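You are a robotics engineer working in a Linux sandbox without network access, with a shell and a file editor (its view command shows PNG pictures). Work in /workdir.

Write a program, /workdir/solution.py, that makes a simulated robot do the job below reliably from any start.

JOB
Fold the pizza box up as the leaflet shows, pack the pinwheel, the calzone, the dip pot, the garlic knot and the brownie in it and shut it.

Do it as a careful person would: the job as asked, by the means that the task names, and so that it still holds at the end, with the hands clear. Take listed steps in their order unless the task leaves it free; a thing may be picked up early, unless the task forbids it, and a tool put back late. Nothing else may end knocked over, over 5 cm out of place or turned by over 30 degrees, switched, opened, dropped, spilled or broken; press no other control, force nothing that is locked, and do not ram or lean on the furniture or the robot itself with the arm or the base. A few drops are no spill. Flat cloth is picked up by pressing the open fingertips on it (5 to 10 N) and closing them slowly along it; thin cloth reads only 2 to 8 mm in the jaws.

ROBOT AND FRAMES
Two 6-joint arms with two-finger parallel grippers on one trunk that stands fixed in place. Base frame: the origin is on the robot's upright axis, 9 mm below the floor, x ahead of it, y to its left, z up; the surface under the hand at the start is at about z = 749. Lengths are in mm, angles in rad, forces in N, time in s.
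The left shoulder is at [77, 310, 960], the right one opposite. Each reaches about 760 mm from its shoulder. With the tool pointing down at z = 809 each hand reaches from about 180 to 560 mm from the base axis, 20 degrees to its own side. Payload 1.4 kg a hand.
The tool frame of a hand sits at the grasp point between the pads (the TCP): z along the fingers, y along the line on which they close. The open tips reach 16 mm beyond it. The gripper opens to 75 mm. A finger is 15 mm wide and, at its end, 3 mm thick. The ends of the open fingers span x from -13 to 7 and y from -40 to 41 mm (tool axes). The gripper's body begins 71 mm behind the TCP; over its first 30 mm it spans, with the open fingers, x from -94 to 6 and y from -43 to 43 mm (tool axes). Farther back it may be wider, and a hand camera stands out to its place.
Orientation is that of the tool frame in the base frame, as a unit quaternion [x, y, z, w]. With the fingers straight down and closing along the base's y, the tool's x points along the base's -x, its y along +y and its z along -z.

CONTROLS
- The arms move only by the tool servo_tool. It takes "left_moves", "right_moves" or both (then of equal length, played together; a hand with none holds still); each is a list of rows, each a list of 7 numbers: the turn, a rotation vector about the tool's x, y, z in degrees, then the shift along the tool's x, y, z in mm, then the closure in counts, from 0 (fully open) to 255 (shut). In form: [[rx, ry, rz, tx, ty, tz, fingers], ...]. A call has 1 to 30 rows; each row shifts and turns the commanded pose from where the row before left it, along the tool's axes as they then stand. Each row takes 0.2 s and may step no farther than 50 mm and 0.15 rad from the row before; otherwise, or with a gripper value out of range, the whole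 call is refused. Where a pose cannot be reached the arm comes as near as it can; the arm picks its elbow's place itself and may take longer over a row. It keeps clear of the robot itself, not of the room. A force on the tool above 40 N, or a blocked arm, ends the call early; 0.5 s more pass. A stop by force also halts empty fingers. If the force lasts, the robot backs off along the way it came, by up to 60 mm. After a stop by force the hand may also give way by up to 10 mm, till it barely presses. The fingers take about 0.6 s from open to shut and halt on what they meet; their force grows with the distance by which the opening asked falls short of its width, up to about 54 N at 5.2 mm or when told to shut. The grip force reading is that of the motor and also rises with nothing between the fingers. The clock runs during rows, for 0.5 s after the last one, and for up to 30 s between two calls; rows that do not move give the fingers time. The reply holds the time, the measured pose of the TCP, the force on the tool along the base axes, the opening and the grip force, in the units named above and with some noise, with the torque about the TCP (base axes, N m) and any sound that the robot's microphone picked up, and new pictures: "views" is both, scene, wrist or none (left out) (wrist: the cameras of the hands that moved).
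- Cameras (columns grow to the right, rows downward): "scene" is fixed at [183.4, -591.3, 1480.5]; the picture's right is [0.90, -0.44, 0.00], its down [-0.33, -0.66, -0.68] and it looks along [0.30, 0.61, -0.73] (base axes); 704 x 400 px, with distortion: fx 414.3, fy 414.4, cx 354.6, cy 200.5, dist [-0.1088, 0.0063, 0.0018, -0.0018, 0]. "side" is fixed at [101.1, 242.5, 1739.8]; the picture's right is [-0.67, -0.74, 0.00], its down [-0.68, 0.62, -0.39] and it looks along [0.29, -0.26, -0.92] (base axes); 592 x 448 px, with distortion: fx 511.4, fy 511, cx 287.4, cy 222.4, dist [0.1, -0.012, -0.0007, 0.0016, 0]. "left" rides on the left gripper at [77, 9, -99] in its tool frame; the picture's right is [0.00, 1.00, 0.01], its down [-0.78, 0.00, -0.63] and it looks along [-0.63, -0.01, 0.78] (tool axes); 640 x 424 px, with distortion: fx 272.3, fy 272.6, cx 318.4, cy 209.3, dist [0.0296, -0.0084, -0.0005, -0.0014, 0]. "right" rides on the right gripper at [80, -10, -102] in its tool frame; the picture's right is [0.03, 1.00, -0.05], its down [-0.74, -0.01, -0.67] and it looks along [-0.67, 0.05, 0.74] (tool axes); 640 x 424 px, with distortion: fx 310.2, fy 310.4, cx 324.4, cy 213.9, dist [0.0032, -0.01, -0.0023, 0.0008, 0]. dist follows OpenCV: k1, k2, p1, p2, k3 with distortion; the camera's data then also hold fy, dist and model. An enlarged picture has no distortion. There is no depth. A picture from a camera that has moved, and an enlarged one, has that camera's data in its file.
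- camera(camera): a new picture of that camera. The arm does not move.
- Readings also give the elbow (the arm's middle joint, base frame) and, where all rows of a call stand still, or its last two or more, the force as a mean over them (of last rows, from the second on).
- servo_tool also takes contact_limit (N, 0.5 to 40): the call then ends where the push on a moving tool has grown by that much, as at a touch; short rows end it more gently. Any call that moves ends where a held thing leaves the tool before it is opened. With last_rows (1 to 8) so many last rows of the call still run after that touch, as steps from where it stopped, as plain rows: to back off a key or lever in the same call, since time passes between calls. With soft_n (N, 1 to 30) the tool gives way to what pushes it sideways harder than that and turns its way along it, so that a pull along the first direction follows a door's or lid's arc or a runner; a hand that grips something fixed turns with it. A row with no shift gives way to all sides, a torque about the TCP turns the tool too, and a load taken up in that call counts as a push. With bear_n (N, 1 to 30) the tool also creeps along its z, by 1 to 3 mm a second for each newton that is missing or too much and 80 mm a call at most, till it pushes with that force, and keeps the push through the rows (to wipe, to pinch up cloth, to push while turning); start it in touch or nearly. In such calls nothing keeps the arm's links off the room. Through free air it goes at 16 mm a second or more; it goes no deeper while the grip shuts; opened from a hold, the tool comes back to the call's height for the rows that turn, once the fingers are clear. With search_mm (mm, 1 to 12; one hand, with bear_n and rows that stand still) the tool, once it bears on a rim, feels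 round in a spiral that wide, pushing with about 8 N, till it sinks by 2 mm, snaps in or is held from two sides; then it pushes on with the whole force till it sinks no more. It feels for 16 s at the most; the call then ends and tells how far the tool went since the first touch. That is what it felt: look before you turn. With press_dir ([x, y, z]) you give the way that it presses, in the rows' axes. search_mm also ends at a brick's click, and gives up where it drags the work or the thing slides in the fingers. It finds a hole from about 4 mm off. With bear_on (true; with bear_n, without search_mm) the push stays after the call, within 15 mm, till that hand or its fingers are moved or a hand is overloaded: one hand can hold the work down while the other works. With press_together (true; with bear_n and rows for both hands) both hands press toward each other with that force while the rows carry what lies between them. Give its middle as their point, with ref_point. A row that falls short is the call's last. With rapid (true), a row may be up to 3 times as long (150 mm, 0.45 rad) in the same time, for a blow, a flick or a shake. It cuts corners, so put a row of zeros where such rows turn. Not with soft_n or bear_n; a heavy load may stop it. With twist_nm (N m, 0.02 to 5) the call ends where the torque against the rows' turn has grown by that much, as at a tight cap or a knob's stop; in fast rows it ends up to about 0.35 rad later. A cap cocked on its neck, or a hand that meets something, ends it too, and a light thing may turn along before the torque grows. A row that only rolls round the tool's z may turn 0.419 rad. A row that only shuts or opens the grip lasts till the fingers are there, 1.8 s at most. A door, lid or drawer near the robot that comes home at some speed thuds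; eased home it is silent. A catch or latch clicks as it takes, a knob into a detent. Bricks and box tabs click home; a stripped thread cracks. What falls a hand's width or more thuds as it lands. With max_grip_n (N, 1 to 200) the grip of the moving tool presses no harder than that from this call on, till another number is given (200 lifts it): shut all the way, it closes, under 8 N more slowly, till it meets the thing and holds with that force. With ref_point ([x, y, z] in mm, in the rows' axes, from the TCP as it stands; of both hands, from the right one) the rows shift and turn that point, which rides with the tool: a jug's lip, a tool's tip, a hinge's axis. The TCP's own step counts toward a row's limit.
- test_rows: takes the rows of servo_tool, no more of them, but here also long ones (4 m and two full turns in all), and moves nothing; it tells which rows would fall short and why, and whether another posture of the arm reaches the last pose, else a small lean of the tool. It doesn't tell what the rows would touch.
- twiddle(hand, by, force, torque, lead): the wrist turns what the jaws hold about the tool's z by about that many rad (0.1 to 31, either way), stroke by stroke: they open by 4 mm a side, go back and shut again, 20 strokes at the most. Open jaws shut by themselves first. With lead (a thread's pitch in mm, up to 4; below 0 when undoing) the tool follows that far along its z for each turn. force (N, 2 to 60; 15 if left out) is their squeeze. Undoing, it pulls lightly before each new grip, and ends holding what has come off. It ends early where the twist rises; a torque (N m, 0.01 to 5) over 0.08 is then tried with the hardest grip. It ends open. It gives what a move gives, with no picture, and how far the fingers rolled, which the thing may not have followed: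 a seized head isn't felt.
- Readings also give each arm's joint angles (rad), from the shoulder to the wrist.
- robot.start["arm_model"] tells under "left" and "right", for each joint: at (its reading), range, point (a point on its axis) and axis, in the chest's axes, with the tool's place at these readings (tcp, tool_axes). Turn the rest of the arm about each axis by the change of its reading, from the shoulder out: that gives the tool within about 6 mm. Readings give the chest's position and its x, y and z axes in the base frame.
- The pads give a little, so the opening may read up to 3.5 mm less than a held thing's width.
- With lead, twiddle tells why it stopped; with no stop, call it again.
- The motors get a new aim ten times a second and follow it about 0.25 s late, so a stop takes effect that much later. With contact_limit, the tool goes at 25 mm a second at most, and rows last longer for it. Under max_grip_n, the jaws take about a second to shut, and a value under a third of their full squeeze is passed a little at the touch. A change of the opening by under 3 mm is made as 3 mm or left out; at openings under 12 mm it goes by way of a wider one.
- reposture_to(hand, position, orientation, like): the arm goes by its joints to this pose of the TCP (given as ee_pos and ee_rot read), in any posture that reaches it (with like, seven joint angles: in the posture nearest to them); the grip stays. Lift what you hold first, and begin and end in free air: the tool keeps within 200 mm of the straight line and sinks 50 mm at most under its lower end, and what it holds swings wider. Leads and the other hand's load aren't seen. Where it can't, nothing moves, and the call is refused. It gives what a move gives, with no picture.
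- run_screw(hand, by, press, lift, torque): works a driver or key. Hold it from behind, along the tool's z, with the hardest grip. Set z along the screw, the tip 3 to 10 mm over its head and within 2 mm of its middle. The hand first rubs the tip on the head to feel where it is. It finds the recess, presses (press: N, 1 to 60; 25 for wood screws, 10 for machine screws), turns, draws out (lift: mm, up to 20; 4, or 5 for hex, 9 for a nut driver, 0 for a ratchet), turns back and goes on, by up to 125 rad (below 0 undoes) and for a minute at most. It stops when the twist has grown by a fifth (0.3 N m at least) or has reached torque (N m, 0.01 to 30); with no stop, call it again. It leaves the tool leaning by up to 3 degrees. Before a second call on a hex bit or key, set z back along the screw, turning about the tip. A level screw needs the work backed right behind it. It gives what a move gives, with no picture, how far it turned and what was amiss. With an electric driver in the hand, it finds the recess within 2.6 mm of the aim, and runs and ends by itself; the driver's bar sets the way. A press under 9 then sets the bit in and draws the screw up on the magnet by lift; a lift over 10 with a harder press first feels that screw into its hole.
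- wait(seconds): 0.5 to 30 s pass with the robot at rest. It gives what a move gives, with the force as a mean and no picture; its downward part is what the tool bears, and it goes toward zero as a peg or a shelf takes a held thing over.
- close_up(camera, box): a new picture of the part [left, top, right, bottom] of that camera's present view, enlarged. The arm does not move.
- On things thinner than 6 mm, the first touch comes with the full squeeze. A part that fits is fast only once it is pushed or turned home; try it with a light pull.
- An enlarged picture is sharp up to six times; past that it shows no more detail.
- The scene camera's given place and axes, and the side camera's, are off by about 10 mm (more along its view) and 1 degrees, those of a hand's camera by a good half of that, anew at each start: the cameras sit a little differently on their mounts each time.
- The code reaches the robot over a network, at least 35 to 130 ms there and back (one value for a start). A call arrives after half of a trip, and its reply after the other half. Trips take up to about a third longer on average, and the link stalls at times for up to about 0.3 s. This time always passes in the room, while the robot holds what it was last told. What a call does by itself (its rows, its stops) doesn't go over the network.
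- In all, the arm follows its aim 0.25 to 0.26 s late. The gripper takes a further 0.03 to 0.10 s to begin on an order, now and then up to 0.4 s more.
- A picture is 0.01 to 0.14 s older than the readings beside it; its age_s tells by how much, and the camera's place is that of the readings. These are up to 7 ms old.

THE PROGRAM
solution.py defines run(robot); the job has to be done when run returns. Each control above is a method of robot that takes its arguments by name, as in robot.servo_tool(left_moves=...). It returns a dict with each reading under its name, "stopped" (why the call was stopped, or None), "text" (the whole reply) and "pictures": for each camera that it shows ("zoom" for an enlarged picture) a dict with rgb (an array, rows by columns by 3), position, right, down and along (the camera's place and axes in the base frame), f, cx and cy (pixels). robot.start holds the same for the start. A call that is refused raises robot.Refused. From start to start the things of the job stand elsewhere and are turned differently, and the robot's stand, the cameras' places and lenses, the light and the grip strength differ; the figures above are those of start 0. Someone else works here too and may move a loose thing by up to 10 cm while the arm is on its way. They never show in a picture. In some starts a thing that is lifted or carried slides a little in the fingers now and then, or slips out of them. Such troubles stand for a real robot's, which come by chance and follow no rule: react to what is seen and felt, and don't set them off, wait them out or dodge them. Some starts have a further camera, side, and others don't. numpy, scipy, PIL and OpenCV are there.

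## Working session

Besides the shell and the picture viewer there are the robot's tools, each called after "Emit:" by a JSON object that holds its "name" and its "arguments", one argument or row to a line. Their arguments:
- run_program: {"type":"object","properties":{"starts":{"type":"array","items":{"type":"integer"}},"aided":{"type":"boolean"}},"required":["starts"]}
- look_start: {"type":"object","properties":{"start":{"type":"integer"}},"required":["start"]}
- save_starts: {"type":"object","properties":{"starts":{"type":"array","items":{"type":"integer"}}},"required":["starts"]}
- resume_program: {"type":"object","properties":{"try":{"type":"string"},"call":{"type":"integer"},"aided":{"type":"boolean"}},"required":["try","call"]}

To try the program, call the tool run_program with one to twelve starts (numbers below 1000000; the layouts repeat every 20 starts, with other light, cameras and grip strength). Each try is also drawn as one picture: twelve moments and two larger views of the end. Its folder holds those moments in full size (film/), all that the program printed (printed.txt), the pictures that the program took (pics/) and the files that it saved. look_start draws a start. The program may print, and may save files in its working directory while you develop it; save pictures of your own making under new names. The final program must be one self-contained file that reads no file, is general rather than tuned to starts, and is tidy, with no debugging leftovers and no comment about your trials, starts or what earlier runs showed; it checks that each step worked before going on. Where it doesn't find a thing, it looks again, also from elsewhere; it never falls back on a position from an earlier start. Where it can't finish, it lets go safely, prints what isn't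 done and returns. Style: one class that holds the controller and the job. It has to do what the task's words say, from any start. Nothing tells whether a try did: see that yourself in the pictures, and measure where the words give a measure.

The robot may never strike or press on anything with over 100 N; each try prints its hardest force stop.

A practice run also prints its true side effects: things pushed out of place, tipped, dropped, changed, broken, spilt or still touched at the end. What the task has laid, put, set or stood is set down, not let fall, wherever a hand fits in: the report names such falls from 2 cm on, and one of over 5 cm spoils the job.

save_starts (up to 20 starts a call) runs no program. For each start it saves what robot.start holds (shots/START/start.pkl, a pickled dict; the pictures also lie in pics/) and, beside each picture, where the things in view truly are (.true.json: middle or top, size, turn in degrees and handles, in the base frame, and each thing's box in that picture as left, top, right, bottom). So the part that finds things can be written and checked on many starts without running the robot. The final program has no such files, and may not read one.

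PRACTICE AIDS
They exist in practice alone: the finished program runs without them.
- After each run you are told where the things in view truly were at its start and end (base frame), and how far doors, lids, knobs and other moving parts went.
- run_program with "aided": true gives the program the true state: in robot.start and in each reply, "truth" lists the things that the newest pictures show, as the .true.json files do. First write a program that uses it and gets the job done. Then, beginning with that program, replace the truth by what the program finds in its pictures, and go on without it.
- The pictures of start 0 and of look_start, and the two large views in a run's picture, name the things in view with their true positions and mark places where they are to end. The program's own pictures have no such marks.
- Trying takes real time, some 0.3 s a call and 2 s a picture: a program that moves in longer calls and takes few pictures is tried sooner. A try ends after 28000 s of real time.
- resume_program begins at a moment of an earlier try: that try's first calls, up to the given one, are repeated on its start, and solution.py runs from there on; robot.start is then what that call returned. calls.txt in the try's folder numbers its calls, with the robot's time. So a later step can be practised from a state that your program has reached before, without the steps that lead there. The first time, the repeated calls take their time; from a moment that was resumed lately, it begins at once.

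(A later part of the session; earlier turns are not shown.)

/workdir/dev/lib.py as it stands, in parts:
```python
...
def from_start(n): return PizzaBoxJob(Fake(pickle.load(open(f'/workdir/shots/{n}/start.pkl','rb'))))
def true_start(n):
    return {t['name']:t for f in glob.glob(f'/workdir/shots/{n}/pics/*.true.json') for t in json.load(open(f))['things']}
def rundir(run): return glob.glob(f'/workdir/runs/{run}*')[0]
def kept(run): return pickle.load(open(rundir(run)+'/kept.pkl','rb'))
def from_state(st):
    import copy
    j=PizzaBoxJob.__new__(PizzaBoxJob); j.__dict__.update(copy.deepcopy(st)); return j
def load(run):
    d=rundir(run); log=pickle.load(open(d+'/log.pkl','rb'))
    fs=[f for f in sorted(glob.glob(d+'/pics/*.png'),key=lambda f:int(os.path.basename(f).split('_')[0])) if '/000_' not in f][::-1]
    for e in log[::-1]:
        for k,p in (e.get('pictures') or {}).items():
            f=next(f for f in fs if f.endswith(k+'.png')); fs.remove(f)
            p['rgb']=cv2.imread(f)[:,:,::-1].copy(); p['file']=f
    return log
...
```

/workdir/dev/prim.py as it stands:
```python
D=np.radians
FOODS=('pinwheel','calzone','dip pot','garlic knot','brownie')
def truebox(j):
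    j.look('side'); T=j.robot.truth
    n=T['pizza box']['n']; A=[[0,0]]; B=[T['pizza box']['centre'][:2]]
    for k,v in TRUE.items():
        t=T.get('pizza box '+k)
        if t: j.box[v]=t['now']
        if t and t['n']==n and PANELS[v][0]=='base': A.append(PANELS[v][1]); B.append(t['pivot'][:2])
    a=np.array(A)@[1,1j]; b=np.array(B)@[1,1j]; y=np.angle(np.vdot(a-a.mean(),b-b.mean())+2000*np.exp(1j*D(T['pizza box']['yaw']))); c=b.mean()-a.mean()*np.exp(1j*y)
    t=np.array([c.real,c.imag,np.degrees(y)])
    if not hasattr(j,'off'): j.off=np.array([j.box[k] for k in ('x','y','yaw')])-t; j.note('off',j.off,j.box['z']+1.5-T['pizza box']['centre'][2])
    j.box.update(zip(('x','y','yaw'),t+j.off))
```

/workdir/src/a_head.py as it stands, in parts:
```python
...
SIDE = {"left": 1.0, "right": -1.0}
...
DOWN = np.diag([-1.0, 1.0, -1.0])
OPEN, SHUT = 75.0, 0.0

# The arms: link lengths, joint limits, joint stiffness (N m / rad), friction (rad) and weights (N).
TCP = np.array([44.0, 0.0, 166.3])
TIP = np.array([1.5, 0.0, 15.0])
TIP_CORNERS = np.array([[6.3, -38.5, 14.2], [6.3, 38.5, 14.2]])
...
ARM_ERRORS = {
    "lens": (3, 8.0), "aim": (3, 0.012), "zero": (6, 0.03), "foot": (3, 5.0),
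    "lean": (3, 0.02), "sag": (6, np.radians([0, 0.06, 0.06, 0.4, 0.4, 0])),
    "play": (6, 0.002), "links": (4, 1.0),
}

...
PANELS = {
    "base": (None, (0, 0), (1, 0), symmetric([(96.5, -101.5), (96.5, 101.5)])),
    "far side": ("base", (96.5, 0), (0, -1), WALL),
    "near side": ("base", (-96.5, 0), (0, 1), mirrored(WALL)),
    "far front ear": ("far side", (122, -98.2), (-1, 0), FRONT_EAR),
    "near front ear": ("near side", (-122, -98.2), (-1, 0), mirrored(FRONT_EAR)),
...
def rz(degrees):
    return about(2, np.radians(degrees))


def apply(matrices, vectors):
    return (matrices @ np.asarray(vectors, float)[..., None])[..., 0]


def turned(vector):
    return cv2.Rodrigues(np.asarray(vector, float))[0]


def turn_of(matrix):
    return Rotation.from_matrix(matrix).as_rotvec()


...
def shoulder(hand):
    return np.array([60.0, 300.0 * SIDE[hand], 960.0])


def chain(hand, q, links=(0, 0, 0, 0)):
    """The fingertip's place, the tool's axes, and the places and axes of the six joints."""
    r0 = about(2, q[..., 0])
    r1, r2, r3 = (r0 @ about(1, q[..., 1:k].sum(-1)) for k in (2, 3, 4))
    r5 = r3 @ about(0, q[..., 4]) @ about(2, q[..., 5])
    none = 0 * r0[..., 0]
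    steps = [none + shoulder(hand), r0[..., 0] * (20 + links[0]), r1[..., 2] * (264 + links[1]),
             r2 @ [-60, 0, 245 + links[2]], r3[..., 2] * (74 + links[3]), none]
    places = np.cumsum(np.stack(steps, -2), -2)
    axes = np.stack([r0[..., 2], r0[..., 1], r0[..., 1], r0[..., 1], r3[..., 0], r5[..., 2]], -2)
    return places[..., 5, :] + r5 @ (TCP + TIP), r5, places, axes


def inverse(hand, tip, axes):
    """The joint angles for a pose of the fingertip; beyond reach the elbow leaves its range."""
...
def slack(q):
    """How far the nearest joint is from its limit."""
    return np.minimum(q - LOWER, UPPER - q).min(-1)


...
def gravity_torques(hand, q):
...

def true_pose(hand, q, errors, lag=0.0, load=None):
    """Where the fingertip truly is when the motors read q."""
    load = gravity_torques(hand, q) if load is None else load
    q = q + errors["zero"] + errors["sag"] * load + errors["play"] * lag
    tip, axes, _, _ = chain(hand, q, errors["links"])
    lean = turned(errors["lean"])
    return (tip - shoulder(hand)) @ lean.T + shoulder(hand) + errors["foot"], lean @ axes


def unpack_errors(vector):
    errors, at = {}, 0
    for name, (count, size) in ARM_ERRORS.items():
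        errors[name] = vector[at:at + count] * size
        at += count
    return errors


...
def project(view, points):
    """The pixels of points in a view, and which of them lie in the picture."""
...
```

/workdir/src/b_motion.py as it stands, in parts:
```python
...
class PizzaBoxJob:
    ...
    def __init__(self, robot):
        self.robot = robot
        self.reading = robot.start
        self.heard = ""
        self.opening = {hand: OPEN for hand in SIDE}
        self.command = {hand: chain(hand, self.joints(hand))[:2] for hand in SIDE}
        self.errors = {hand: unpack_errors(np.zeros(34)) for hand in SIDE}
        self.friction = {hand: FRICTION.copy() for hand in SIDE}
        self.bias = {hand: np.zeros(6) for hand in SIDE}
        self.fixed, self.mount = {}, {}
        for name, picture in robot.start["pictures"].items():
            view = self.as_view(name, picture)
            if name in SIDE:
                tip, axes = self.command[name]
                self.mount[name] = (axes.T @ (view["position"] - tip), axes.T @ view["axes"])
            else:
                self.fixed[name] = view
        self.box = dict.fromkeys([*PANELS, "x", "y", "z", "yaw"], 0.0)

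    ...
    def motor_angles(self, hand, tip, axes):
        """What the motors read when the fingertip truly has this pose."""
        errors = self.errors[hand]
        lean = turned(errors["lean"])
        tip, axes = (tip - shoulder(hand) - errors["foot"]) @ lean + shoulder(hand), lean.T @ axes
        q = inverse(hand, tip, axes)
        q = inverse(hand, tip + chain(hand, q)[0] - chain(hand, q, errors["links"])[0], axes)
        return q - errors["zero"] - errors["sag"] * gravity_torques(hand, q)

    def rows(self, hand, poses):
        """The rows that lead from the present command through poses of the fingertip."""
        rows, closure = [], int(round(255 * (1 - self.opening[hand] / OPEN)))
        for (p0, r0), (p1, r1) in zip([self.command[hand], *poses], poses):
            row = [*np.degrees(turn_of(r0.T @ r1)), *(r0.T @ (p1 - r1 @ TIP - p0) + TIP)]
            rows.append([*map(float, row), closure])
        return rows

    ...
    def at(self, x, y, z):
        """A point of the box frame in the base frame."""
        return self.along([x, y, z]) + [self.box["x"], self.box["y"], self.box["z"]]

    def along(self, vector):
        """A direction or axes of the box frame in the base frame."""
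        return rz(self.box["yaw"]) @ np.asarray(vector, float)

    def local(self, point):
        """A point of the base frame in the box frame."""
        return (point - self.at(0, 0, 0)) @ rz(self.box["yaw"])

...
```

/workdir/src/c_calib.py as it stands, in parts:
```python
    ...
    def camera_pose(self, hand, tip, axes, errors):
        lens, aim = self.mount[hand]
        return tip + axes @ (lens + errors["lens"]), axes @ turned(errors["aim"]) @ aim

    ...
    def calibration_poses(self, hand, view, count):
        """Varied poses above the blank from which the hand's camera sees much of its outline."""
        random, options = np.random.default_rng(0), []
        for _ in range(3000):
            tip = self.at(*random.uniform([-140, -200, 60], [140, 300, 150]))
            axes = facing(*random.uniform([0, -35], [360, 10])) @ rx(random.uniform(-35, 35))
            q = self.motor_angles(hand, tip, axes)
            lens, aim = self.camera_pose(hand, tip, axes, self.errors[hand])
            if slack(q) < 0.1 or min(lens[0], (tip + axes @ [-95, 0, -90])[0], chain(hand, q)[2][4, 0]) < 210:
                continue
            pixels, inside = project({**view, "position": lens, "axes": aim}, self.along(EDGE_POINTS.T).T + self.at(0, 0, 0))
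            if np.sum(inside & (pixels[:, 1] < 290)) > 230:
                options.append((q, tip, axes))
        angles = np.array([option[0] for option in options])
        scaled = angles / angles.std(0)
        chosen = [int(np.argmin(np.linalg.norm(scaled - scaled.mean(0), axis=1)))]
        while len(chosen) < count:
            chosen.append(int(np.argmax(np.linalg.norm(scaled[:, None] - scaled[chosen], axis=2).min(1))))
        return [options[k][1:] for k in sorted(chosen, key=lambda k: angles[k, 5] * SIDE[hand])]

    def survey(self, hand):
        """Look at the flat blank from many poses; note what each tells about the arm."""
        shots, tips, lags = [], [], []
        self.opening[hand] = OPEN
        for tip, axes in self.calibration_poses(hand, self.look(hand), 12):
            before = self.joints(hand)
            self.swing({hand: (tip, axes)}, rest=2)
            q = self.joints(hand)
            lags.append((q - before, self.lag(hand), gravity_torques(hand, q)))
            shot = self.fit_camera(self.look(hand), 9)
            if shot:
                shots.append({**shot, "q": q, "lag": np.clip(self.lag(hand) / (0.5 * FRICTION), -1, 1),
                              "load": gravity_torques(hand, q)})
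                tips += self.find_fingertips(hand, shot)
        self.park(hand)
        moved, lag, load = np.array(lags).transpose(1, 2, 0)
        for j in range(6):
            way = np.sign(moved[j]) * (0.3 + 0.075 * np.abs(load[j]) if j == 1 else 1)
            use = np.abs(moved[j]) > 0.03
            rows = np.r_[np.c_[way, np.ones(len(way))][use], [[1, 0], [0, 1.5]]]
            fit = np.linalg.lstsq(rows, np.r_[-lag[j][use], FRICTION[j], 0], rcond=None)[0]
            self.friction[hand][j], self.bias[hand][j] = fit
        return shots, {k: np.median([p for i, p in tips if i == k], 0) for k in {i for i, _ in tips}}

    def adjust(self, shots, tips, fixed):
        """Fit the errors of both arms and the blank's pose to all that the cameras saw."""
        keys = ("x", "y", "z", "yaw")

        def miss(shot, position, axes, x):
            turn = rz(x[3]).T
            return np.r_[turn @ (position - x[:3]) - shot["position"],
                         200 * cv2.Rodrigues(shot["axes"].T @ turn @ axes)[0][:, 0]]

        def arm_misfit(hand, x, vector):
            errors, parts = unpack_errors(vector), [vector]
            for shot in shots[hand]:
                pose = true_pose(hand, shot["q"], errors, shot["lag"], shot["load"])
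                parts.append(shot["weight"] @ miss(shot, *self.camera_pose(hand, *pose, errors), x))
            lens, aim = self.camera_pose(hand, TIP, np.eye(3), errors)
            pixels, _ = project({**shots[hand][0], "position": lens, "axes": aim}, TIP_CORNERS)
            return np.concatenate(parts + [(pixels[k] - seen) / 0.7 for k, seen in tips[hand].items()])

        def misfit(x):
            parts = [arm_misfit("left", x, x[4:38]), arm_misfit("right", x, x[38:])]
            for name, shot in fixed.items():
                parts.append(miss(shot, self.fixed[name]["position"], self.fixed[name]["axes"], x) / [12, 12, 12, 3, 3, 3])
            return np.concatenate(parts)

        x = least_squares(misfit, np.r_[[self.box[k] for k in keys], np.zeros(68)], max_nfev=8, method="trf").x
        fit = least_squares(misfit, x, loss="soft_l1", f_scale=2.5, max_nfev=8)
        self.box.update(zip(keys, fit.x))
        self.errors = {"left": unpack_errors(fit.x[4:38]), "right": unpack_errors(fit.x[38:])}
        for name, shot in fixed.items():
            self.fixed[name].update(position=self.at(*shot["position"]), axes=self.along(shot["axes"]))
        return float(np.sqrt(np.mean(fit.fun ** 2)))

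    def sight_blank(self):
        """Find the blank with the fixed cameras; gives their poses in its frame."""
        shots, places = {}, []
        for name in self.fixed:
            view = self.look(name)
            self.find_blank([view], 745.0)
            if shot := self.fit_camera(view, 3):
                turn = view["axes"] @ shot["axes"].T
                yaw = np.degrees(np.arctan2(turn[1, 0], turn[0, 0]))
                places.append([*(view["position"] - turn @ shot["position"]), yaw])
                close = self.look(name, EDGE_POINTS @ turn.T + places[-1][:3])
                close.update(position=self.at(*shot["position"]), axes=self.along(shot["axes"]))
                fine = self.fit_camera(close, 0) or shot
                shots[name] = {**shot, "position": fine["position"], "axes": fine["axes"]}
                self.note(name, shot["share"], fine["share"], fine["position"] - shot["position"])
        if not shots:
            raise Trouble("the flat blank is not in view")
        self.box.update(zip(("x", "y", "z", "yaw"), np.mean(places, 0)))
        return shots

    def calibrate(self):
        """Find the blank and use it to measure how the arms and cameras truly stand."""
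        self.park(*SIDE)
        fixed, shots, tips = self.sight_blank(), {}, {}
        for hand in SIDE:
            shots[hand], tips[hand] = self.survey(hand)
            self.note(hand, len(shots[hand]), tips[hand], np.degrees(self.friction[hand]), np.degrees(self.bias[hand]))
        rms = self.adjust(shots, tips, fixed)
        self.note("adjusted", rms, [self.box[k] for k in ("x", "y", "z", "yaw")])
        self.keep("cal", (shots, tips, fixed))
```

```bash
cd /workdir && python3 - <<'E'
import re
a=open('src/a_head.py').read()
a=a.replace('''    "lens": (3, 8.0), "aim": (3, 0.012), "zero": (6, 0.03), "foot": (3, 5.0),
    "lean": (3, 0.02), "sag": (6, np.radians([0, 0.06, 0.06, 0.4, 0.4, 0])),
    "play": (6, 0.002), "links": (4, 1.0),
}''','''    "lens": (3, 8.0), "aim": (3, 0.012), "zero": (6, np.radians([1, 1, 1, 4, 4, 4])),
    "shift": (3, 20.0), "lean": (3, 0.02), "sag": (6, np.radians([0, 0.06, 0.06, 0.6, 0.6, 0])),
    "play": (6, 0.002),
}
ERROR_COUNT = sum(count for count, _ in ARM_ERRORS.values())''')
a=a.replace('def chain(hand, q, links=(0, 0, 0, 0)):','def chain(hand, q):')
a=a.replace('''r0[..., 0] * (20 + links[0]), r1[..., 2] * (264 + links[1]),
             r2 @ [-60, 0, 245 + links[2]], r3[..., 2] * (74 + links[3]), none]''','''20 * r0[..., 0], 264 * r1[..., 2], r2 @ [-60, 0, 245], 74 * r3[..., 2], none]''')
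i=a.index('def true_pose'); k=a.index('def unpack_errors')
a=a[:i]+'''def reading_error(hand, q, errors):
    """By how much the true joint angles q exceed what the motors read."""
    tip, turn, places, axes = chain(hand, q)
    rates = np.concatenate([np.cross(axes, (tip - turn @ TIP)[..., None, :] - places) / 1000, axes], -1)
    damped = np.linalg.inv(np.swapaxes(rates, -1, -2) @ rates + 0.0004 * np.eye(6))
    shift = apply(rates, damped[..., :3] @ errors["shift"]) / 1000
    shift /= np.maximum(np.abs(shift).max(-1, keepdims=True) / 0.15, 1)
    return errors["zero"] + errors["sag"] * gravity_torques(hand, q) + shift


def true_pose(hand, q, errors, lag=0.0):
    """Where the fingertip truly is when the motors read q."""
    true = q
    for _ in range(5):
        true = q + reading_error(hand, true, errors)
    tip, axes, _, _ = chain(hand, true + errors["play"] * lag)
    lean = turned(errors["lean"])
    return (tip - shoulder(hand)) @ lean.T + shoulder(hand), lean @ axes


'''+a[k:]
open('src/a_head.py','w').write(a)
b=open('src/b_motion.py').read()
i=b.index('        errors = self.errors[hand]\n        lean'); k=b.index('    def rows')
b=b[:i]+'''        lean = turned(self.errors[hand]["lean"])
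        q = inverse(hand, (tip - shoulder(hand)) @ lean + shoulder(hand), lean.T @ axes)
        return q - reading_error(hand, q, self.errors[hand])

'''+b[k:]
b=b.replace('np.zeros(34)','np.zeros(ERROR_COUNT)')
open('src/b_motion.py','w').write(b)
c=open('src/c_calib.py').read()
i=c.index('    def adjust'); k=c.index('    def sight_blank')
c=c[:i]+'''    def adjust(self, shots, tips, fixed):
        """Fit the errors of both arms and the blank's pose to all that the cameras saw."""
        stacks = {hand: {key: np.array([shot[key] for shot in shots[hand]])
                         for key in ("q", "lag", "weight", "position", "axes")} for hand in SIDE}

        def miss(shot, position, axes, x):
            return np.concatenate([(position - x[:3]) @ rz(x[3]) - shot["position"],
                                   200 * turn_of(np.swapaxes(shot["axes"], -1, -2) @ rz(-x[3]) @ axes)], -1)

        def arm_misfit(hand, x, vector):
            errors, stack = unpack_errors(vector), stacks[hand]
            poses = self.camera_pose(hand, *true_pose(hand, stack["q"], errors, stack["lag"]), errors)
            misses = apply(stack["weight"], miss(stack, *poses, x))
            misses /= (1 + np.sum(misses ** 2, 1, keepdims=True) / 16) ** 0.3
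            middle = np.array([350.0, 200 * SIDE[hand], 850.0])
            drift = true_pose(hand, inverse(hand, middle, DOWN), errors)[0] - middle
            lens, aim = self.camera_pose(hand, TIP, np.eye(3), errors)
            pixels, _ = project({**shots[hand][0], "position": lens, "axes": aim}, TIP_CORNERS)
            return np.concatenate([vector, misses.ravel(), drift / 5,
                                   *((pixels[k] - seen) / 0.7 for k, seen in tips[hand].items())])

        def misfit(x):
            parts = [arm_misfit(hand, x, vector) for hand, vector in zip(SIDE, x[4:].reshape(2, -1))]
            for name, shot in fixed.items():
                parts.append(miss(shot, self.fixed[name]["position"], self.fixed[name]["axes"], x) / [12, 12, 12, 3, 3, 3])
            return np.concatenate(parts)

        fit = least_squares(misfit, np.r_[[self.box[k] for k in PLACE], np.zeros(2 * ERROR_COUNT)], max_nfev=15)
        self.box.update(zip(PLACE, fit.x))
        self.errors = dict(zip(SIDE, map(unpack_errors, fit.x[4:].reshape(2, -1))))
        for name, shot in fixed.items():
            self.fixed[name].update(position=self.at(*shot["position"]), axes=self.along(shot["axes"]))
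        return float(np.sqrt(np.mean(fit.fun ** 2)))

'''+c[k:]
c=c.replace('''FRICTION), -1, 1),
                              "load": gravity_torques(hand, q)})''','FRICTION), -1, 1)})').replace('zip(("x", "y", "z", "yaw"), np.mean','zip(PLACE, np.mean').replace('for k in ("x", "y", "z", "yaw")]','for k in PLACE]').replace('if slack(q) < 0.1 or min','if slack(q) < 0.1 or q[2] < 0.7 or min')
open('src/c_calib.py','w').write(c)
a=open('src/a_head.py').read().replace('OPEN, SHUT = 75.0, 0.0\n','OPEN, SHUT = 75.0, 0.0\nPLACE = ("x", "y", "z", "yaw")\n'); open('src/a_head.py','w').write(a)
b=open('src/b_motion.py').read().replace('[*PANELS, "x", "y", "z", "yaw"]','[*PANELS, *PLACE]'); open('src/b_motion.py','w').write(b)
E
cat > dev/c11.py <<'E'
exec(open('/workdir/dev/lib.py').read())
import time
np.set_printoptions(precision=1)
for run in sys.argv[1:]:
    K=kept(run); j=from_state(K['mark cal']); shots,tips,fixed=K['cal']; L=pickle.load(open(rundir(run)+'/log.pkl','rb'))
    T=[t for e in L for t in e.get('truth') or [] if t['name']=='pizza box'][0]
    tr=np.array([j.box['x']-j.off[0],j.box['y']-j.off[1],T['centre'][2]-1.5,j.box['yaw']-j.off[2]])
    j.fixed=from_start(int(run.split('start')[1])).fixed
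    t=time.time(); rms=j.adjust(shots,tips,fixed); print(run,'%.2f'%rms,'off',np.array([j.box[k] for k in PLACE])-tr,'%.1fs'%(time.time()-t))
    for h in SIDE:
        o=[]
        for s in shots[h]:
            p,A=j.camera_pose(h,*true_pose(h,s['q'],j.errors[h],s['lag']),j.errors[h])
            m=np.r_[j.local(p)-s['position'],200*turn_of(s['axes'].T@rz(-j.box['yaw'])@A)]
            o.append('%.1f'%(np.linalg.norm(s['weight']@m)))
        e=j.errors[h]; print('  ',h,*o,np.degrees(e['zero']),e['shift'],np.degrees(e['lean']),e['lens'])
E
python3 dev/c11.py 044_start9 044_start10 044_start12
```

```text
044_start9 0.73 off [ 0.3 -1.9  1.9  0.2] 4.7s
   left 1.7 3.8 1.1 2.6 2.4 1.5 2.4 3.1 1.0 1.9 2.7 1.7 [-0.2 -0.5 -0.2 -2.8 -2.2  0.8] [-12.4  -6.7   0.7] [-0.2 -0.4 -0.2] [8.1 1.2 9.1]
   right 1.7 1.6 0.8 1.1 2.8 1.1 2.8 2.1 1.7 2.3 1.8 1.3 [0.1 0.1 0.4 1.8 0.7 5.6] [ 8.8 -5.  -1.4] [ 0.1 -1.   0.2] [ 5.2  0.4 -4.4]
044_start10 1.03 off [ 0.8 -4.1  4.6 -0.3] 4.9s
   left 1.0 1.6 6.1 3.6 3.8 1.4 4.3 1.1 17.2 1.4 1.1 [-0.4 -0.1  0.  -3.4 -1.3  1.3] [-11.2  -1.    4.2] [-0.2 -0.8 -0.5] [-1.3  3.4  5.9]
   right 2.8 2.7 3.2 3.4 1.6 2.5 3.2 3.6 3.1 4.3 2.6 1.2 [-0.2 -0.9  1.   4.8 -0.5 -1.3] [24.7 -0.8 -1.2] [-0.1 -0.7 -0.2] [-5.5  0.7  1.6]
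044_start12 0.79 off [ 3.2  3.2  3.1 -0.3] 4.6s
   left 1.7 2.3 1.7 1.2 2.2 2.5 2.1 6.3 2.5 3.3 2.8 [-0.  -0.5  0.5  2.9 -0.9 -0. ] [15.3  0.9  0.3] [-0.1 -0.6 -0. ] [-2.5  5.4  3.6]
   right 1.4 1.1 0.9 2.0 2.1 3.2 2.0 1.8 3.3 2.3 [-0.2 -0.6 -0.  -1.6 -1.7  1.4] [-5.7  0.4 -0.4] [-0.2 -0.9 -0.2] [  4.7 -11.3  -4.7]
```

```bash
cd /workdir && cat old/dev_v1/prim.py; cat dev/s2.py | head -40
```

```text
def pinch(j,h,heading,H,out,L,top=36,N=23,G=20,M=.1):
    H=np.array(H,float); out=np.array(out,float); ax=np.cross(out,UP); R0=facing(heading); s=np.sign(R0[:,1]@out)
    B=(1.5,37.5*s,16); A=(1.5,-37.5*s,16); Rr=lambda a:turned(ax*D(a))@R0; E=H+L*out
    j.grip[h]=0
    j.swing(**{h:S(j,E+10*out+[0,0,90],Rr(-4),B)[:2]})
    j.move(step=10,rest=1,**{h:[S(j,E+10*out+[0,0,5],Rr(-4),B),S(j,E+10*out,Rr(-4),B,-UP)]}); T(j,h,'down',B)
    PA=E-68*out+3*UP
    j.move(step=3,rest=1,**{h:[S(j,PA,Rr(-2.3),A,-N*UP*k,-ax*.075*5) for k in (.2,.4,.7,1)]}); T(j,h,'press',B)
    j.grip[h]=SHUT
    j.move(step=3,rest=3,squeeze=G,**{h:[S(j,PA,Rr(-2.3),A,-N*UP,-ax*.075*6)]}); T(j,h,'shut'); a=j.reading[h+'_gripper_width']-L; W=[]
    for z in np.linspace(6,top,6):
        v=np.array([a+L*np.cos(D(z))+1*np.sin(D(z)),L*np.sin(D(z))-1.5-np.cos(D(z))]); w=np.linalg.norm(v); psi=np.degrees(np.arctan2(v[1],v[0])); A=(1.5,-w/2*s,16)
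        W.append(S(j,PA,Rr(psi),A,-N*UP,ax*M*min(1,z/30)))
    j.move(step=12,**{h:W}); T(j,h,'up',A)
    j.grip[h]=0; j.move(step=12,squeeze=200,**{h:[S(j,PA,Rr(psi),A,-UP*f) for f in (12,4,0)]+[S(j,PA+60*UP,Rr(psi/2),A)]}); T(j,h,'off')
def push(j,h,R,C,H,out,a0,a1,k=.15,L=50.8,holder=None):
    H=np.array(H,float)+1.5*UP; out=np.array(out,float); rest=a0
    def P(z):
        d=out*np.cos(D(z))+UP*np.sin(D(z)); t=-out*np.sin(D(z))+UP*np.cos(D(z))
        p=H+L*d-UP*min(14,L*d[2]) if z<90 else H+(L-14)*d
        f=k*min(1,(z-rest)/max(10,.8*rest))/np.interp(z,[80,100],[L,L-14])*1000*t-np.interp(z,[30,60],[4,0])*d
        return S(j,p-1.5*t,R,C,f)
    j.grip[h]=0; p=P(a0)[0]+j.along(8*out); j.swing(**{h:(p+70*UP,j.along(R))}); j.move(step=12,**{h:[(p,j.along(R))]})
    follow(j,h,[P(a) for a in [*np.linspace(a0,a1,int((a1-a0)/12)+2),a1]],C,'push',holder=holder)
    j.move(step=12,**{h:[P(a)[:2] for a in np.linspace(a1,.45*a1,5)]}); rel(j,h,(0,0,40)); T(j,h,'off')
def ear(j,h,name,top,r=38,dip=24,pitch=0,first=0):
    truebox(j); sx=1 if 'far' in name else -1; sy=1 if 'back' in name else -1
    w=sx*sy; d0=90*sy; H=np.array([96.5*sx,98.2*sy,50-dip])
    lean=sx*45*np.cos(D(j.box[name.split()[0]+' side']))
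    def P(a,dz=0,m=0,x=0):
        d=d0+w*a; hd=d if sx>0 else d+180
        return S(j,H+r*np.array([np.cos(D(d)),np.sin(D(d)),0])+[lean*max(0,1-(a-first)/30 if a else 1),0,dz],facing(hd+w*x,pitch),m=m*w*UP)
    j.grip[h]=60; j.swing(**{h:P(0,60,0,first)[:2]}); j.move(step=12,rest=1,**{h:[P(0,0,0,first)]}); T(j,h,'in')
    j.grip[h]=SHUT; j.move(rest=6,squeeze=25,**{h:[P(0,0,0,first)]}); T(j,h,'shut')
    for a0,a1 in ((first,top),):
        j.move(step=12,rest=20,**{h:[P(a,2,.03) for a in np.linspace(a0,a1,26)]}); T(j,h,'to %d'%a1)
    j.move(step=12,**{h:[P(a,2) for a in np.linspace(top,85,10)]})
    j.grip[h]=170; j.move(step=12,squeeze=200,**{h:[P(85,2),P(85,4),P(85,60)]}); T(j,h,'off')
def gaps(j,h):
    b=arm_balls(h,*j.pose(h),j.reading[h+'_gripper_width']); F=panel_frames(j.box)
    g=sorted((panel_gaps(b,F,n).min(),n) for n in PANELS if n!='base')[:3]; j.note(h,'gaps',' '.join('%s %d,'%(n,v) for v,n in g))
def yz(a): return np.array([0,-np.cos(D(a)),np.sin(D(a))])

def frontup(j):
    h='right'; R=rx(D(35))@facing(180); C=(1.5,-37.5,15); j.grip[h]=0
    RL=facing(90,-20); G=np.array([-97,30,28.]); j.grip['left']=60
    j.swing(left=S(j,G+70*UP,RL)[:2],right=S(j,(0,-225,90),R,C)[:2]); j.move(step=12,rest=1,left=[S(j,G,RL)],right=[S(j,(0,-225,1),R,C)])
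    j.grip['left']=SHUT; j.move(rest=3,left=[S(j,G,RL)])
    j.move(step=8,rest=1,left=[S(j,G+25*UP,RL)])
    H=np.array([0,-101.5,1.5]); L=106.3
    j.move(step=8,rest=1,right=[S(j,(0,-195,1),R,C)])
    j.move(step=8,rest=1,right=[S(j,H+(L-14)*yz(15),R,C)],left=[S(j,G,RL),S(j,G,RL,f=-15*UP)]); truebox(j)
    j.move(step=10,right=[S(j,H+(L-14)*yz(a),R,C,1.5*yz(a+90)) for a in (30,45,60,75,88)]); T(j,h,'arc',C)
    j.move(step=15,right=[S(j,H+(L-14)*yz(a),R,C) for a in (75,60,45)]+[S(j,(0,-220,70),R,C),S(j,(0,-270,70),R,C)]); T(j,h,'off',C)
def gripaxes(b,d):
    z=-unit(np.array([*b,0.])); x=np.array([*d,0.]); x=unit(x-z*(x@z)); return np.stack([x,np.cross(z,x),z],1)
def on(B,n,p,R): r,t=panel_frames(B)[n]; return r@p+t,r@R
def carry(j,h,x,y,yaw,dz=4):
    p,R=loc(j,h),rz(-D(j.box['yaw']))@j.pose(h)[1]; a=S(j,p+dz*UP,R); j.box.update(x=x,y=y,yaw=yaw)
    j.move(step=12,rest=1,**{h:[a,S(j,p+dz*UP,R),S(j,p,R),S(j,p,R,f=-8*UP)]}); truebox(j); T(j,h,'carried'); return p,R
def twist(j,h,n,p,R,top,first=0,dwell=20,back=88,e1=None):
    truelid(j); e0=j.box['back wall']; e1=e1 or e0
    def P(w,out=0,m=0):
        B={**j.box,n:w,'back wall':e0+(e1-e0)*w/top}; q,r=on(B,n,p,R); return q-r[:,2]*out,r,np.zeros(3),m*panel_frames(B)[n][0]@[*PANELS[n][2],0]
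    j.grip[h]=0; j.swing(**{h:P(first,80)[:2]}); j.move(step=15,rest=1,**{h:[P(first)]}); T(j,h,'in')
    j.grip[h]=SHUT; j.move(rest=3,**{h:[P(first)]}); T(j,h,'shut')
    j.move(step=12,rest=dwell,**{h:[P(a,0,.15*min(1,a/20)) for a in np.linspace(first,top,26)]}); T(j,h,'to %d'%top); j.shot((0,180,120),500)
    j.move(step=12,**{h:[P(a) for a in np.linspace(top,back,10)]})
    j.grip[h]=100; j.move(step=15,**{h:[P(back),P(back),P(back,80)]}); T(j,h,'off')

def truelid(j):
    for c in ('scene','side','left','right'):
        j.look(c); T=j.robot.truth; t=[T[k] for k in T if T[k]['n']==j.robot.n and k.startswith('pizza box') and 'lid' in k]
        if t: break
    truebox(j)
    def res(v):
        F=panel_frames({**j.box,'back wall':v[0],'lid':v[1]}); out=[(v[1]-j.box['lid'])*.5]
        for e in t:
            n=TRUE[e['name'][10:]]; out+=list(F[n][0]@[*PANELS[n][1],1.5]+F[n][1]-e['pivot'])
        return out
    v=least_squares(res,[45,10]).x; j.box['back wall'],j.box['lid']=v; j.note('lid',v,[e['name'] for e in t])
def lidpt(b,l,u,off=0,x=0):
    return np.array([x,101.5,1.5])+51.1*yz(180-b)+u*yz(180-b-l)+off*yz(270-b-l)
def flappt(a,b,r,off=3): return lidpt(90,90-a,192.9)+r*yz(a-b)+off*yz(90+a-b)
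RL=lambda a:rx(D(a))@facing(180)
exec(open('/workdir/dev/lib.py').read())
F=('pinwheel','calzone','dip pot','garlic knot','brownie')
H=np.arange(0,360,5.); P=np.arange(0,-56,-5.); RO=np.array([-10,0,10.])
R=rz(H)[:,None,None]@rx(RO)[None,None]@facing(0,P)[None,:,None]
for n in range(20):
    T={**true_start(n+20),**true_start(n)}; o=[]
    for k in F:
        if k not in T: o.append(k[:3]+' ?'); continue
        t=T[k]; p=np.array([*t['centre'][:2],t['foot_top_z'][0]+4]); ok=False
        for h in SIDE:
            tip=p+8*unit(R[...,2]*[1,1,0])
            ok=ok|((slack(inverse(h,tip,R))>.03)&((tip+R@[88,0,-130])[...,2]-17>p[2]))
        mp=-P[ok.any((0,2))].max() if ok.any() else 99
        s='%s(%d,%d) p%d'%(k[:3],*t['centre'][:2],mp)
        if k in('calzone','brownie') and ok.any():
            m=180 if k=='calzone' else 90; s+=' mis%d'%abs((H[ok.any((1,2))]-t['yaw']+m/2)%m-m/2).min()
        o.append(s)
    print(n,*o,'same' if true_start(n).get('calzone',{}).get('yaw')==true_start(n+20).get('calzone',{}).get('yaw') else 'diff')
```

View /workdir/start0/pics/000_side.png

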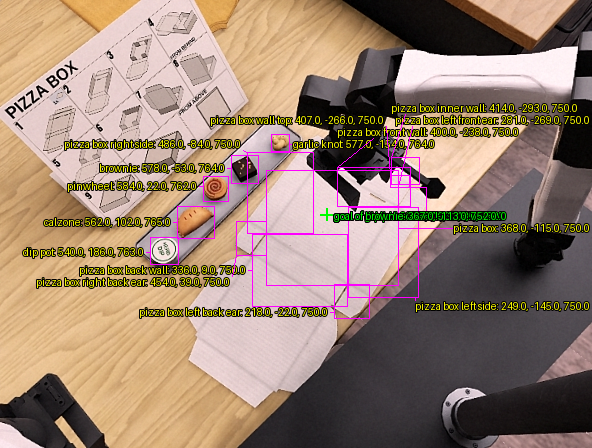

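```bash
cd /workdir && for r in 040 042 043; do echo "## $r"; sed -n '/^def experiment/,$p' runs/${r}_start7/solution.py | cut -c1-330; done; for r in $(seq 20 39); do echo -n "0$r: "; grep -h -o 'MARK.*\|heard.\{0,16\}' runs/0${r}_start7/notes.txt | tr '\n' ';'; echo; done
```

```text
## 040
def experiment(j):
    h='left'; C=TIP; j.grip[h]=SHUT; RL=lambda a:rx(D(a))@facing(180)
    truebox(j)
    r='right'; p=loc(j,r); j.move(rest=2,right=[S(j,p+2*UP,RL(0))]); j.grip[r]=120; j.move(rest=2,step=15,right=[S(j,p+2*UP,RL(0))]); 
    j.move(step=15,right=[S(j,(0,-100,70),RL(0))]); j.grip[r]=SHUT
    j.move(step=15,rest=1,right=[S(j,(0,-130,70),RL(20)),S(j,(0,-120,40),RL(45)),S(j,(0,-105,40),RL(45))]); T(j,r,'stop')
    j.swing(left=S(j,(70,400,240),RL(-60))[:2])
    j.move(step=30,left=[S(j,(70,370,140),RL(-70)),S(j,lidpt(28,12,170,15,50),RL(-70))])
    j.move(step=20,left=[S(j,lidpt(b,12,u,3,x),RL(max(-65,min(-45,b-120)))) for b,u,x in ((30,170,40),(45,160,20),(60,150,0),(75,140,0),(90,130,0))]+[S(j,lidpt(90,20,130,3,0),RL(-45))]); j.look('scene'); T(j,h,'up'); j.shot((0,50,80),500)
    for ls in ((30,40,50),(60,68)):
        j.move(step=10,rest=1,left=[S(j,lidpt(90,l,130,3,0),RL(-45),f=(0,-1,0)) for l in ls]); j.look('scene'); T(j,h,'over')
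    j.shot((0,0,60),450); j.mark('over')
## 042
def experiment(j):
    h='left'; r='right'
    truebox(j)
    j.move(step=20,right=[S(j,(0,-150,50),RL(45)),S(j,(0,-150,145),RL(40)),S(j,flappt(26,58,27,15),RL(40))])
    j.move(step=8,rest=1,right=[S(j,flappt(a,58,27),RL(40)) for a in (26,21,17)]); j.look('scene'); T(j,r,'took'); j.shot((0,0,60),450)
    j.move(step=20,rest=1,left=[S(j,(0,20,130),RL(-45)),S(j,(0,125,80),RL(-10)),S(j,(0,120,35),RL(-10)),S(j,(0,108,35),RL(-10))]); T(j,h,'back'); j.mark('took')
    for b,f in ((70,2),(82,4),(94,5.5),(105,6.5)):
        j.move(step=5,rest=1,right=[S(j,flappt(17,b,27),RL(40),f=(0,f,0))],left=[S(j,(0,108,35),RL(-10),f=(0,-f*.7,0))]); T(j,r,'push'); j.note(loc(j,h))
    j.shot((0,0,60),450); j.mark('pushed')
    j.move(step=5,rest=1,right=[S(j,flappt(10,103,27),RL(40),f=(0,6.5,0))]); T(j,r,'down')
    j.shot((0,0,60),450); j.mark('tucked')
## 043
def experiment(j):
    h='left'; r='right'
    j.move(step=5,rest=2,right=[S(j,(-5,-92,62),RL(40))],left=[S(j,(0,112,35),RL(-10))]); j.look('scene'); T(j,r,'eased'); truebox(j)
    j.move(step=20,rest=1,left=[S(j,(0,125,60),RL(-10)),S(j,(0,110,100),RL(-30)),S(j,(0,-20,100),RL(-35))]); T(j,h,'above')
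    j.move(step=6,rest=1,left=[S(j,(0,-20,74),RL(-35))]); T(j,h,'on')
    j.move(step=15,right=[S(j,(0,-130,80),RL(40)),S(j,(0,-200,120),RL(40))]); T(j,h,'right off'); j.mark('on')
    for z,f in ((64,1),(55,2),(53,5),(53,10)):
        j.move(step=5,rest=1,left=[S(j,(0,-22,z),RL(-35),f=(0,0,-f))]); T(j,h,'press')
    j.shot((0,0,60),350); j.mark('home')
    j.move(step=10,left=[S(j,(0,-22,56),RL(-35)),S(j,(0,-22,100),RL(-35)),S(j,(0,150,200),RL(-35))]); j.look('scene'); T(j,h,'off')
    j.robot.wait(seconds=10); j.shot((0,0,60),350); j.tr()
020: MARK pinched;MARK sides;MARK front ears;
021: MARK sides;MARK front ears;
022: MARK sides;MARK front ears;MARK ears;
023: MARK front ears;MARK ears;
024: MARK hold;MARK lift;MARK roll;MARK off;
025: MARK hold;MARK roll;
026: 
027: MARK front ears;MARK ears;MARK front;MARK roll;
028: MARK down;MARK lock;
029: MARK lock;
030: MARK lock;
031: heard: click, click];MARK lock;
032: MARK carried;MARK raised;
033: MARK raised;
034: MARK raised;
035: MARK near wing;MARK far wing;MARK flap;
036: 
037: MARK raised;MARK near wing;MARK far wing;MARK flap;
038: 
039: MARK over;
```

```bash
cd /workdir && for r in 020 027 031 037; do echo "## $r"; sed -n '/^def experiment/,$p' runs/${r}_start7/solution.py | cut -c1-300; done; cut -c1-170 runs/031_start7/notes.txt | head -20
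```

```text
## 020
def experiment(j):
    truebox(j); HL=(*j.pose('left'),-22*UP)
    pinch(j,'right',270,(96.5,-70,0),(1,0,0),50.8); truebox(j); j.mark('pinched')
    if j.box['far side']<5: return
    push(j,'right',ry(D(0))@facing(270,-20),(7,-37.5,16),(96.5,-25,0),(1,0,0),j.box['far side'],138,holder=HL); j.shot(); j.mark('sides')
    ear(j,'right','far front ear',150); ear(j,'right','near front ear',165); j.mark('front ears'); j.shot()
## 027
def experiment(j):
    h='right'; R=facing(270,-20); C=(7,-37.5,16); H=np.array([96.5,-35,1.5]); xz=lambda a:np.array([np.cos(D(a)),0,np.sin(D(a))])
    P=lambda a,f:S(j,H+38*xz(a)-1.5*xz(a+90),R,C,f*xz(a+90))
    j.move(step=20,right=[S(j,(135,-35,75),R,C),P(55,0)])
    j.move(step=8,rest=30,right=[P(a,5*(a-60)/72) for a in np.linspace(60,132,8)]+[P(140,12),P(147,20),P(150,23)]); T(j,h,'top',C)
    j.move(step=12,rest=1,right=[P(a,0) for a in np.linspace(147,65,6)]); rel(j,h,(0,0,50)); T(j,h,'off',C)
    ear(j,'right','far front ear',153,46,22); j.mark('front ears')
    rel(j,'left',(0,20,90)); j.park('left'); truebox(j); hold(j,'right',(-20,-55,3),rx(D(25))@facing(180),15)
    ear(j,'left','near back ear',155,first=30); ear(j,'left','far back ear',155,46,22); j.mark('ears')
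    rel(j,'right',(0,-20,100)); truebox(j); frontup(j); truebox(j); j.mark('front')
    H=np.array([0,-101.5,1.5]); L=106.3
    C=(1.5,39,16); R=rx(D(10))@facing(180)
    j.move(step=20,right=[S(j,(0,-195,62),R,C)])
    j.move(step=10,right=[S(j,H+L*yz(a)-UP*18-[0,4,0],R,C,1.5*yz(a+90)) for a in (60,75,90)]); T(j,h,'arc',C)
    H2=np.array([0,-101.5,52.6])
    for a in (120,150,180,200,220):
        j.move(step=8,right=[S(j,H2+39*yz(a)-3*yz(a+90),R,C,3.5*yz(a+90))]); T(j,h,'roll %d'%a,C)
    j.shot((0,-100,30),300); j.mark('roll')
## 031
def experiment(j):
    h='right'; R=facing(180)
    j.move(step=8,rest=1,right=[S(j,(0,-108,14),R)]); T(j,h,'low')
    j.grip[h]=SHUT
    for a in (0,0,-5,-10,-15,0):
        j.move(step=8,rest=1,right=[S(j,(0,-98,12),rx(D(a))@R)]); T(j,h,'lean %d'%a)
    j.grip[h]=100; j.move(step=12,squeeze=200,right=[S(j,(0,-98,12),R)]*3); T(j,h,'open')
    j.mark('lock')
## 037
def experiment(j):
    h='left'; RL=rx(D(-35))@facing(180); C=TIP; j.grip[h]=SHUT; R0=rx(D(-80))@facing(180); H=np.array([40,101.5,1.5]); L=230
    j.move(step=30,left=[S(j,H+340*yz(156),R0,C),S(j,H+L*yz(156),R0,C)])
    j.move(step=20,rest=20,left=[S(j,H+L*yz(180-a),rx(D(min(-35,a-110)))@facing(180),C) for a in (30,45,60,75,90)]+[S(j,H+51*UP+175*yz(90-a),RL,C) for a in (15,32)]); j.look('scene'); T(j,h,'top',C)
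    j.move(step=25,left=[S(j,H+L*yz(180-a),RL,C) for a in (100,85,70)]+[S(j,H+330*yz(130),RL,C)]); j.mark('raised')
    for sx,n in ((-1,'near wing'),(1,'far wing')):
        twist(j,h,n,(sx*120,305,1.5),gripaxes((sx*np.sin(D(22)),np.cos(D(22))),(-sx,0)),157); j.mark(n)
    twist(j,h,'flap',(0,362,1.5),gripaxes((-.3,1),(-1,0)),100,back=58,e1=20); j.shot((0,180,120),500); j.tr(); j.mark('flap')
[379 508s] low C[  2.6 -98.1  18. ] tilt[-0.1  1.8] F[ 0.9 -1.  -6. ] w75.0 g0 hh55 T 383 -73 740 yaw 8   ns=90.1 fs=84.7 ffe=-64.7 nbe=86.7 fbe=85.4 front=89.6 wt=97.1 i
[381 509s] lean 0 C[  4.3 -91.5  16.5] tilt[0.7 1.8] F[ -0.6  -0.4 -10.9] w20.7 g50 hh48 T 383 -73 740 yaw 8   ns=90.0 fs=84.7 ffe=-63.8 nbe=86.7 fbe=85.4 front=88.8 wt=9
[383 510s] lean 0 C[  3.7 -91.6  16.7] tilt[0.5 2. ] F[-1.8 -1.1 -9. ] w18.6 g50 hh49 T 383 -73 740 yaw 8   ns=90.0 fs=84.7 ffe=-63.4 nbe=86.7 fbe=85.4 front=88.7 wt=86.2
[385 512s] lean -5 C[  4.7 -97.2  18.3] tilt[ 0.  -2.7] F[-0.8 -0.4 -5.1] w8.7 g50 hh43 T 383 -72 740 yaw 8   ns=90.0 fs=84.4 ffe=-65.8 nbe=86.7 fbe=85.4 front=90.5 wt=69
[387 513s] lean -10 C[  6.2 -96.2  18.7] tilt[-0.  -5.6] F[-0.8 -0.6 -3.8] w9.9 g50 hh37 T 384 -71 740 yaw 8   ns=90.1 fs=83.9 ffe=-62.5 nbe=86.7 fbe=85.4 front=90.6 wt=7
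[389 513s] !! None [heard: click, click]
[389 514s] lean -15 C[  9.4 -95.3  19.1] tilt[ 0.2 -9.6] F[-0.8 -0.4 -1.3] w12.3 g50 hh30 T 385 -69 740 yaw 9   ns=90.2 fs=82.1 ffe=-57.8 nbe=86.7 fbe=85.4 front=90.6 wt=
[391 516s] lean 0 C[  7.8 -95.9  18.6] tilt[ 1.9 -0. ] F[-0.1  0.5 -2. ] w8.7 g50 hh50 T 384 -70 741 yaw 9 tilt 1  ns=90.4 fs=82.1 ffe=-59.7 nbe=86.7 fbe=85.4 front=89.7 
[393 518s] open C[ -5.1 -95.9   8.9] tilt[-0.6 -0. ] F[-1.4 -0.1 -2.2] w45.6 g0 hh48 T 384 -70 740 yaw 9   ns=90.3 fs=82.1 ffe=-57.0 nbe=86.7 fbe=85.4 front=89.6 wt=77.6 
[393 518s] MARK lock
```

```bash
cd /workdir && cat dev/plan20.py; ls shots | sort -n | tr '\n' ' '; cat > dev/s3.py <<'E'
exec(open('/workdir/dev/lib.py').read())
np.set_printoptions(precision=0)
F=('pinwheel','calzone','dip pot','garlic knot','brownie')
for n in range(40):
    T=true_start(n); b=T['pizza box']; R=rz(b['yaw']); L=lambda p:(np.array(p)-b['centre'])@R
    P=np.array([L(T[k]['centre']) for k in F if k in T]); P=P[np.argsort(P[:,1])]
    c=np.polyfit(P[:,1],P[:,0],1)
    if n<20 or 1: print(n,'x%.0f a%.0f'%(np.polyval(c,P[:,1].mean()),np.degrees(np.arctan(c[0]))),'res%.0f'%abs(P[:,0]-np.polyval(c,P[:,1])).max(),np.int32(P[:,1]),[(k[:9],*np.int32(L(t['centre'])[:2]).tolist()) for k,t in T.items() if k not in F and not k.startswith(('pizza box','goal')) and 'centre' in t])
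E
python3 dev/s3.py | head -24
```

```text
exec(open('/workdir/dev/lib.py').read())
S=0.36; W,H=500,270; ims=[]
for n in range(20):
    T={**true_start(n+20),**true_start(n)}; b=T['pizza box']; j=from_start(n)
    px=lambda p:np.int32([(W/2-(p[1]-0)*S),H-(p[0]-50)*S])
    u,v=np.meshgrid(np.arange(W),np.arange(H)); G=np.stack([(H-v)/S+50,(W/2-u)/S,np.full(u.shape,b['centre'][2])],-1)
    im=np.zeros((H,W,3),np.uint8)
    for c in ('scene','side'):
        p,ins=project(j.fixed[c],G); o=cv2.remap(j.fixed[c]['rgb'][:,:,::-1].copy(),np.float32(p),None,1)
        use=ins&((o.max(2)>70)|(im.max(2)<70)); im[use]=o[use]
    for y in (300,-300): cv2.circle(im,tuple(px((60,y))),5,(255,0,0),-1)
    for x in (162,300,400,500): cv2.line(im,tuple(px((x,30))),tuple(px((x,-30))),(255,0,0),1)
    cv2.putText(im,'%d: %d %d %d'%(n,*b['centre'][:2],b['yaw']),(4,14),0,0.5,(0,0,255),2); ims.append(im)
cv2.imwrite('/workdir/pics/m.png',np.vstack([np.hstack(ims[i:i+4]) for i in range(0,20,4)]))
0 1 2 3 4 5 6 7 8 9 10 11 12 13 14 15 16 17 18 19 20 21 22 23 24 25 26 27 28 29 30 31 32 33 34 35 36 37 38 39 0 x227 a8 res16 [-88   9  80 163 250] []
1 x239 a5 res16 [-40  33  97 179 261] []
2 x211 a10 res5 [-199 -130  -51   27  154] []
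3 x245 a15 res12 [-150  -91   -9   57  122] []
4 x222 a4 res18 [-248 -163  -79   16  101] []
5 x224 a2 res16 [-132  -34   43  107  187] []
6 x248 a-5 res12 [-86  26  94 173 258] []
7 x226 a10 res10 [-43  22 103 171 238] []
8 x214 a-1 res14 [150 203 270 341 455] []
9 x210 a-10 res9 [-56  25  98 178 257] []
10 x211 a-3 res16 [-51  38 118 197 294] []
11 x244 a-3 res17 [-122  -29   32   95  165] []
12 x226 a16 res15 [-141  -74   -5   62  153] []
13 x225 a-7 res19 [-89 -11  47 141 228] [('dinner fo', 86, -742)]
14 x259 a16 res19 [-171  -82  -11   62  151] []
15 x230 a-9 res15 [-73  10  72 142 262] []
16 x193 a13 res8 [-227 -151  -64    2   63] []
17 x279 a8 res8 [-84 -10  60 144 224] []
18 x205 a9 res2 [-180 -101  -23   74  150] []
19 x206 a4 res20 [-59  33 108 215 314] []
20 x227 a8 res16 [-88   9  80 163 250] []
21 x239 a5 res16 [-40  33  97 179 261] []
22 x211 a10 res5 [-199 -130  -51   27  154] []
23 x245 a15 res12 [-149  -91   -9   57  122] []
```

```bash
cd /workdir && python3 dev/plan20.py
```

```text
(no output)
```

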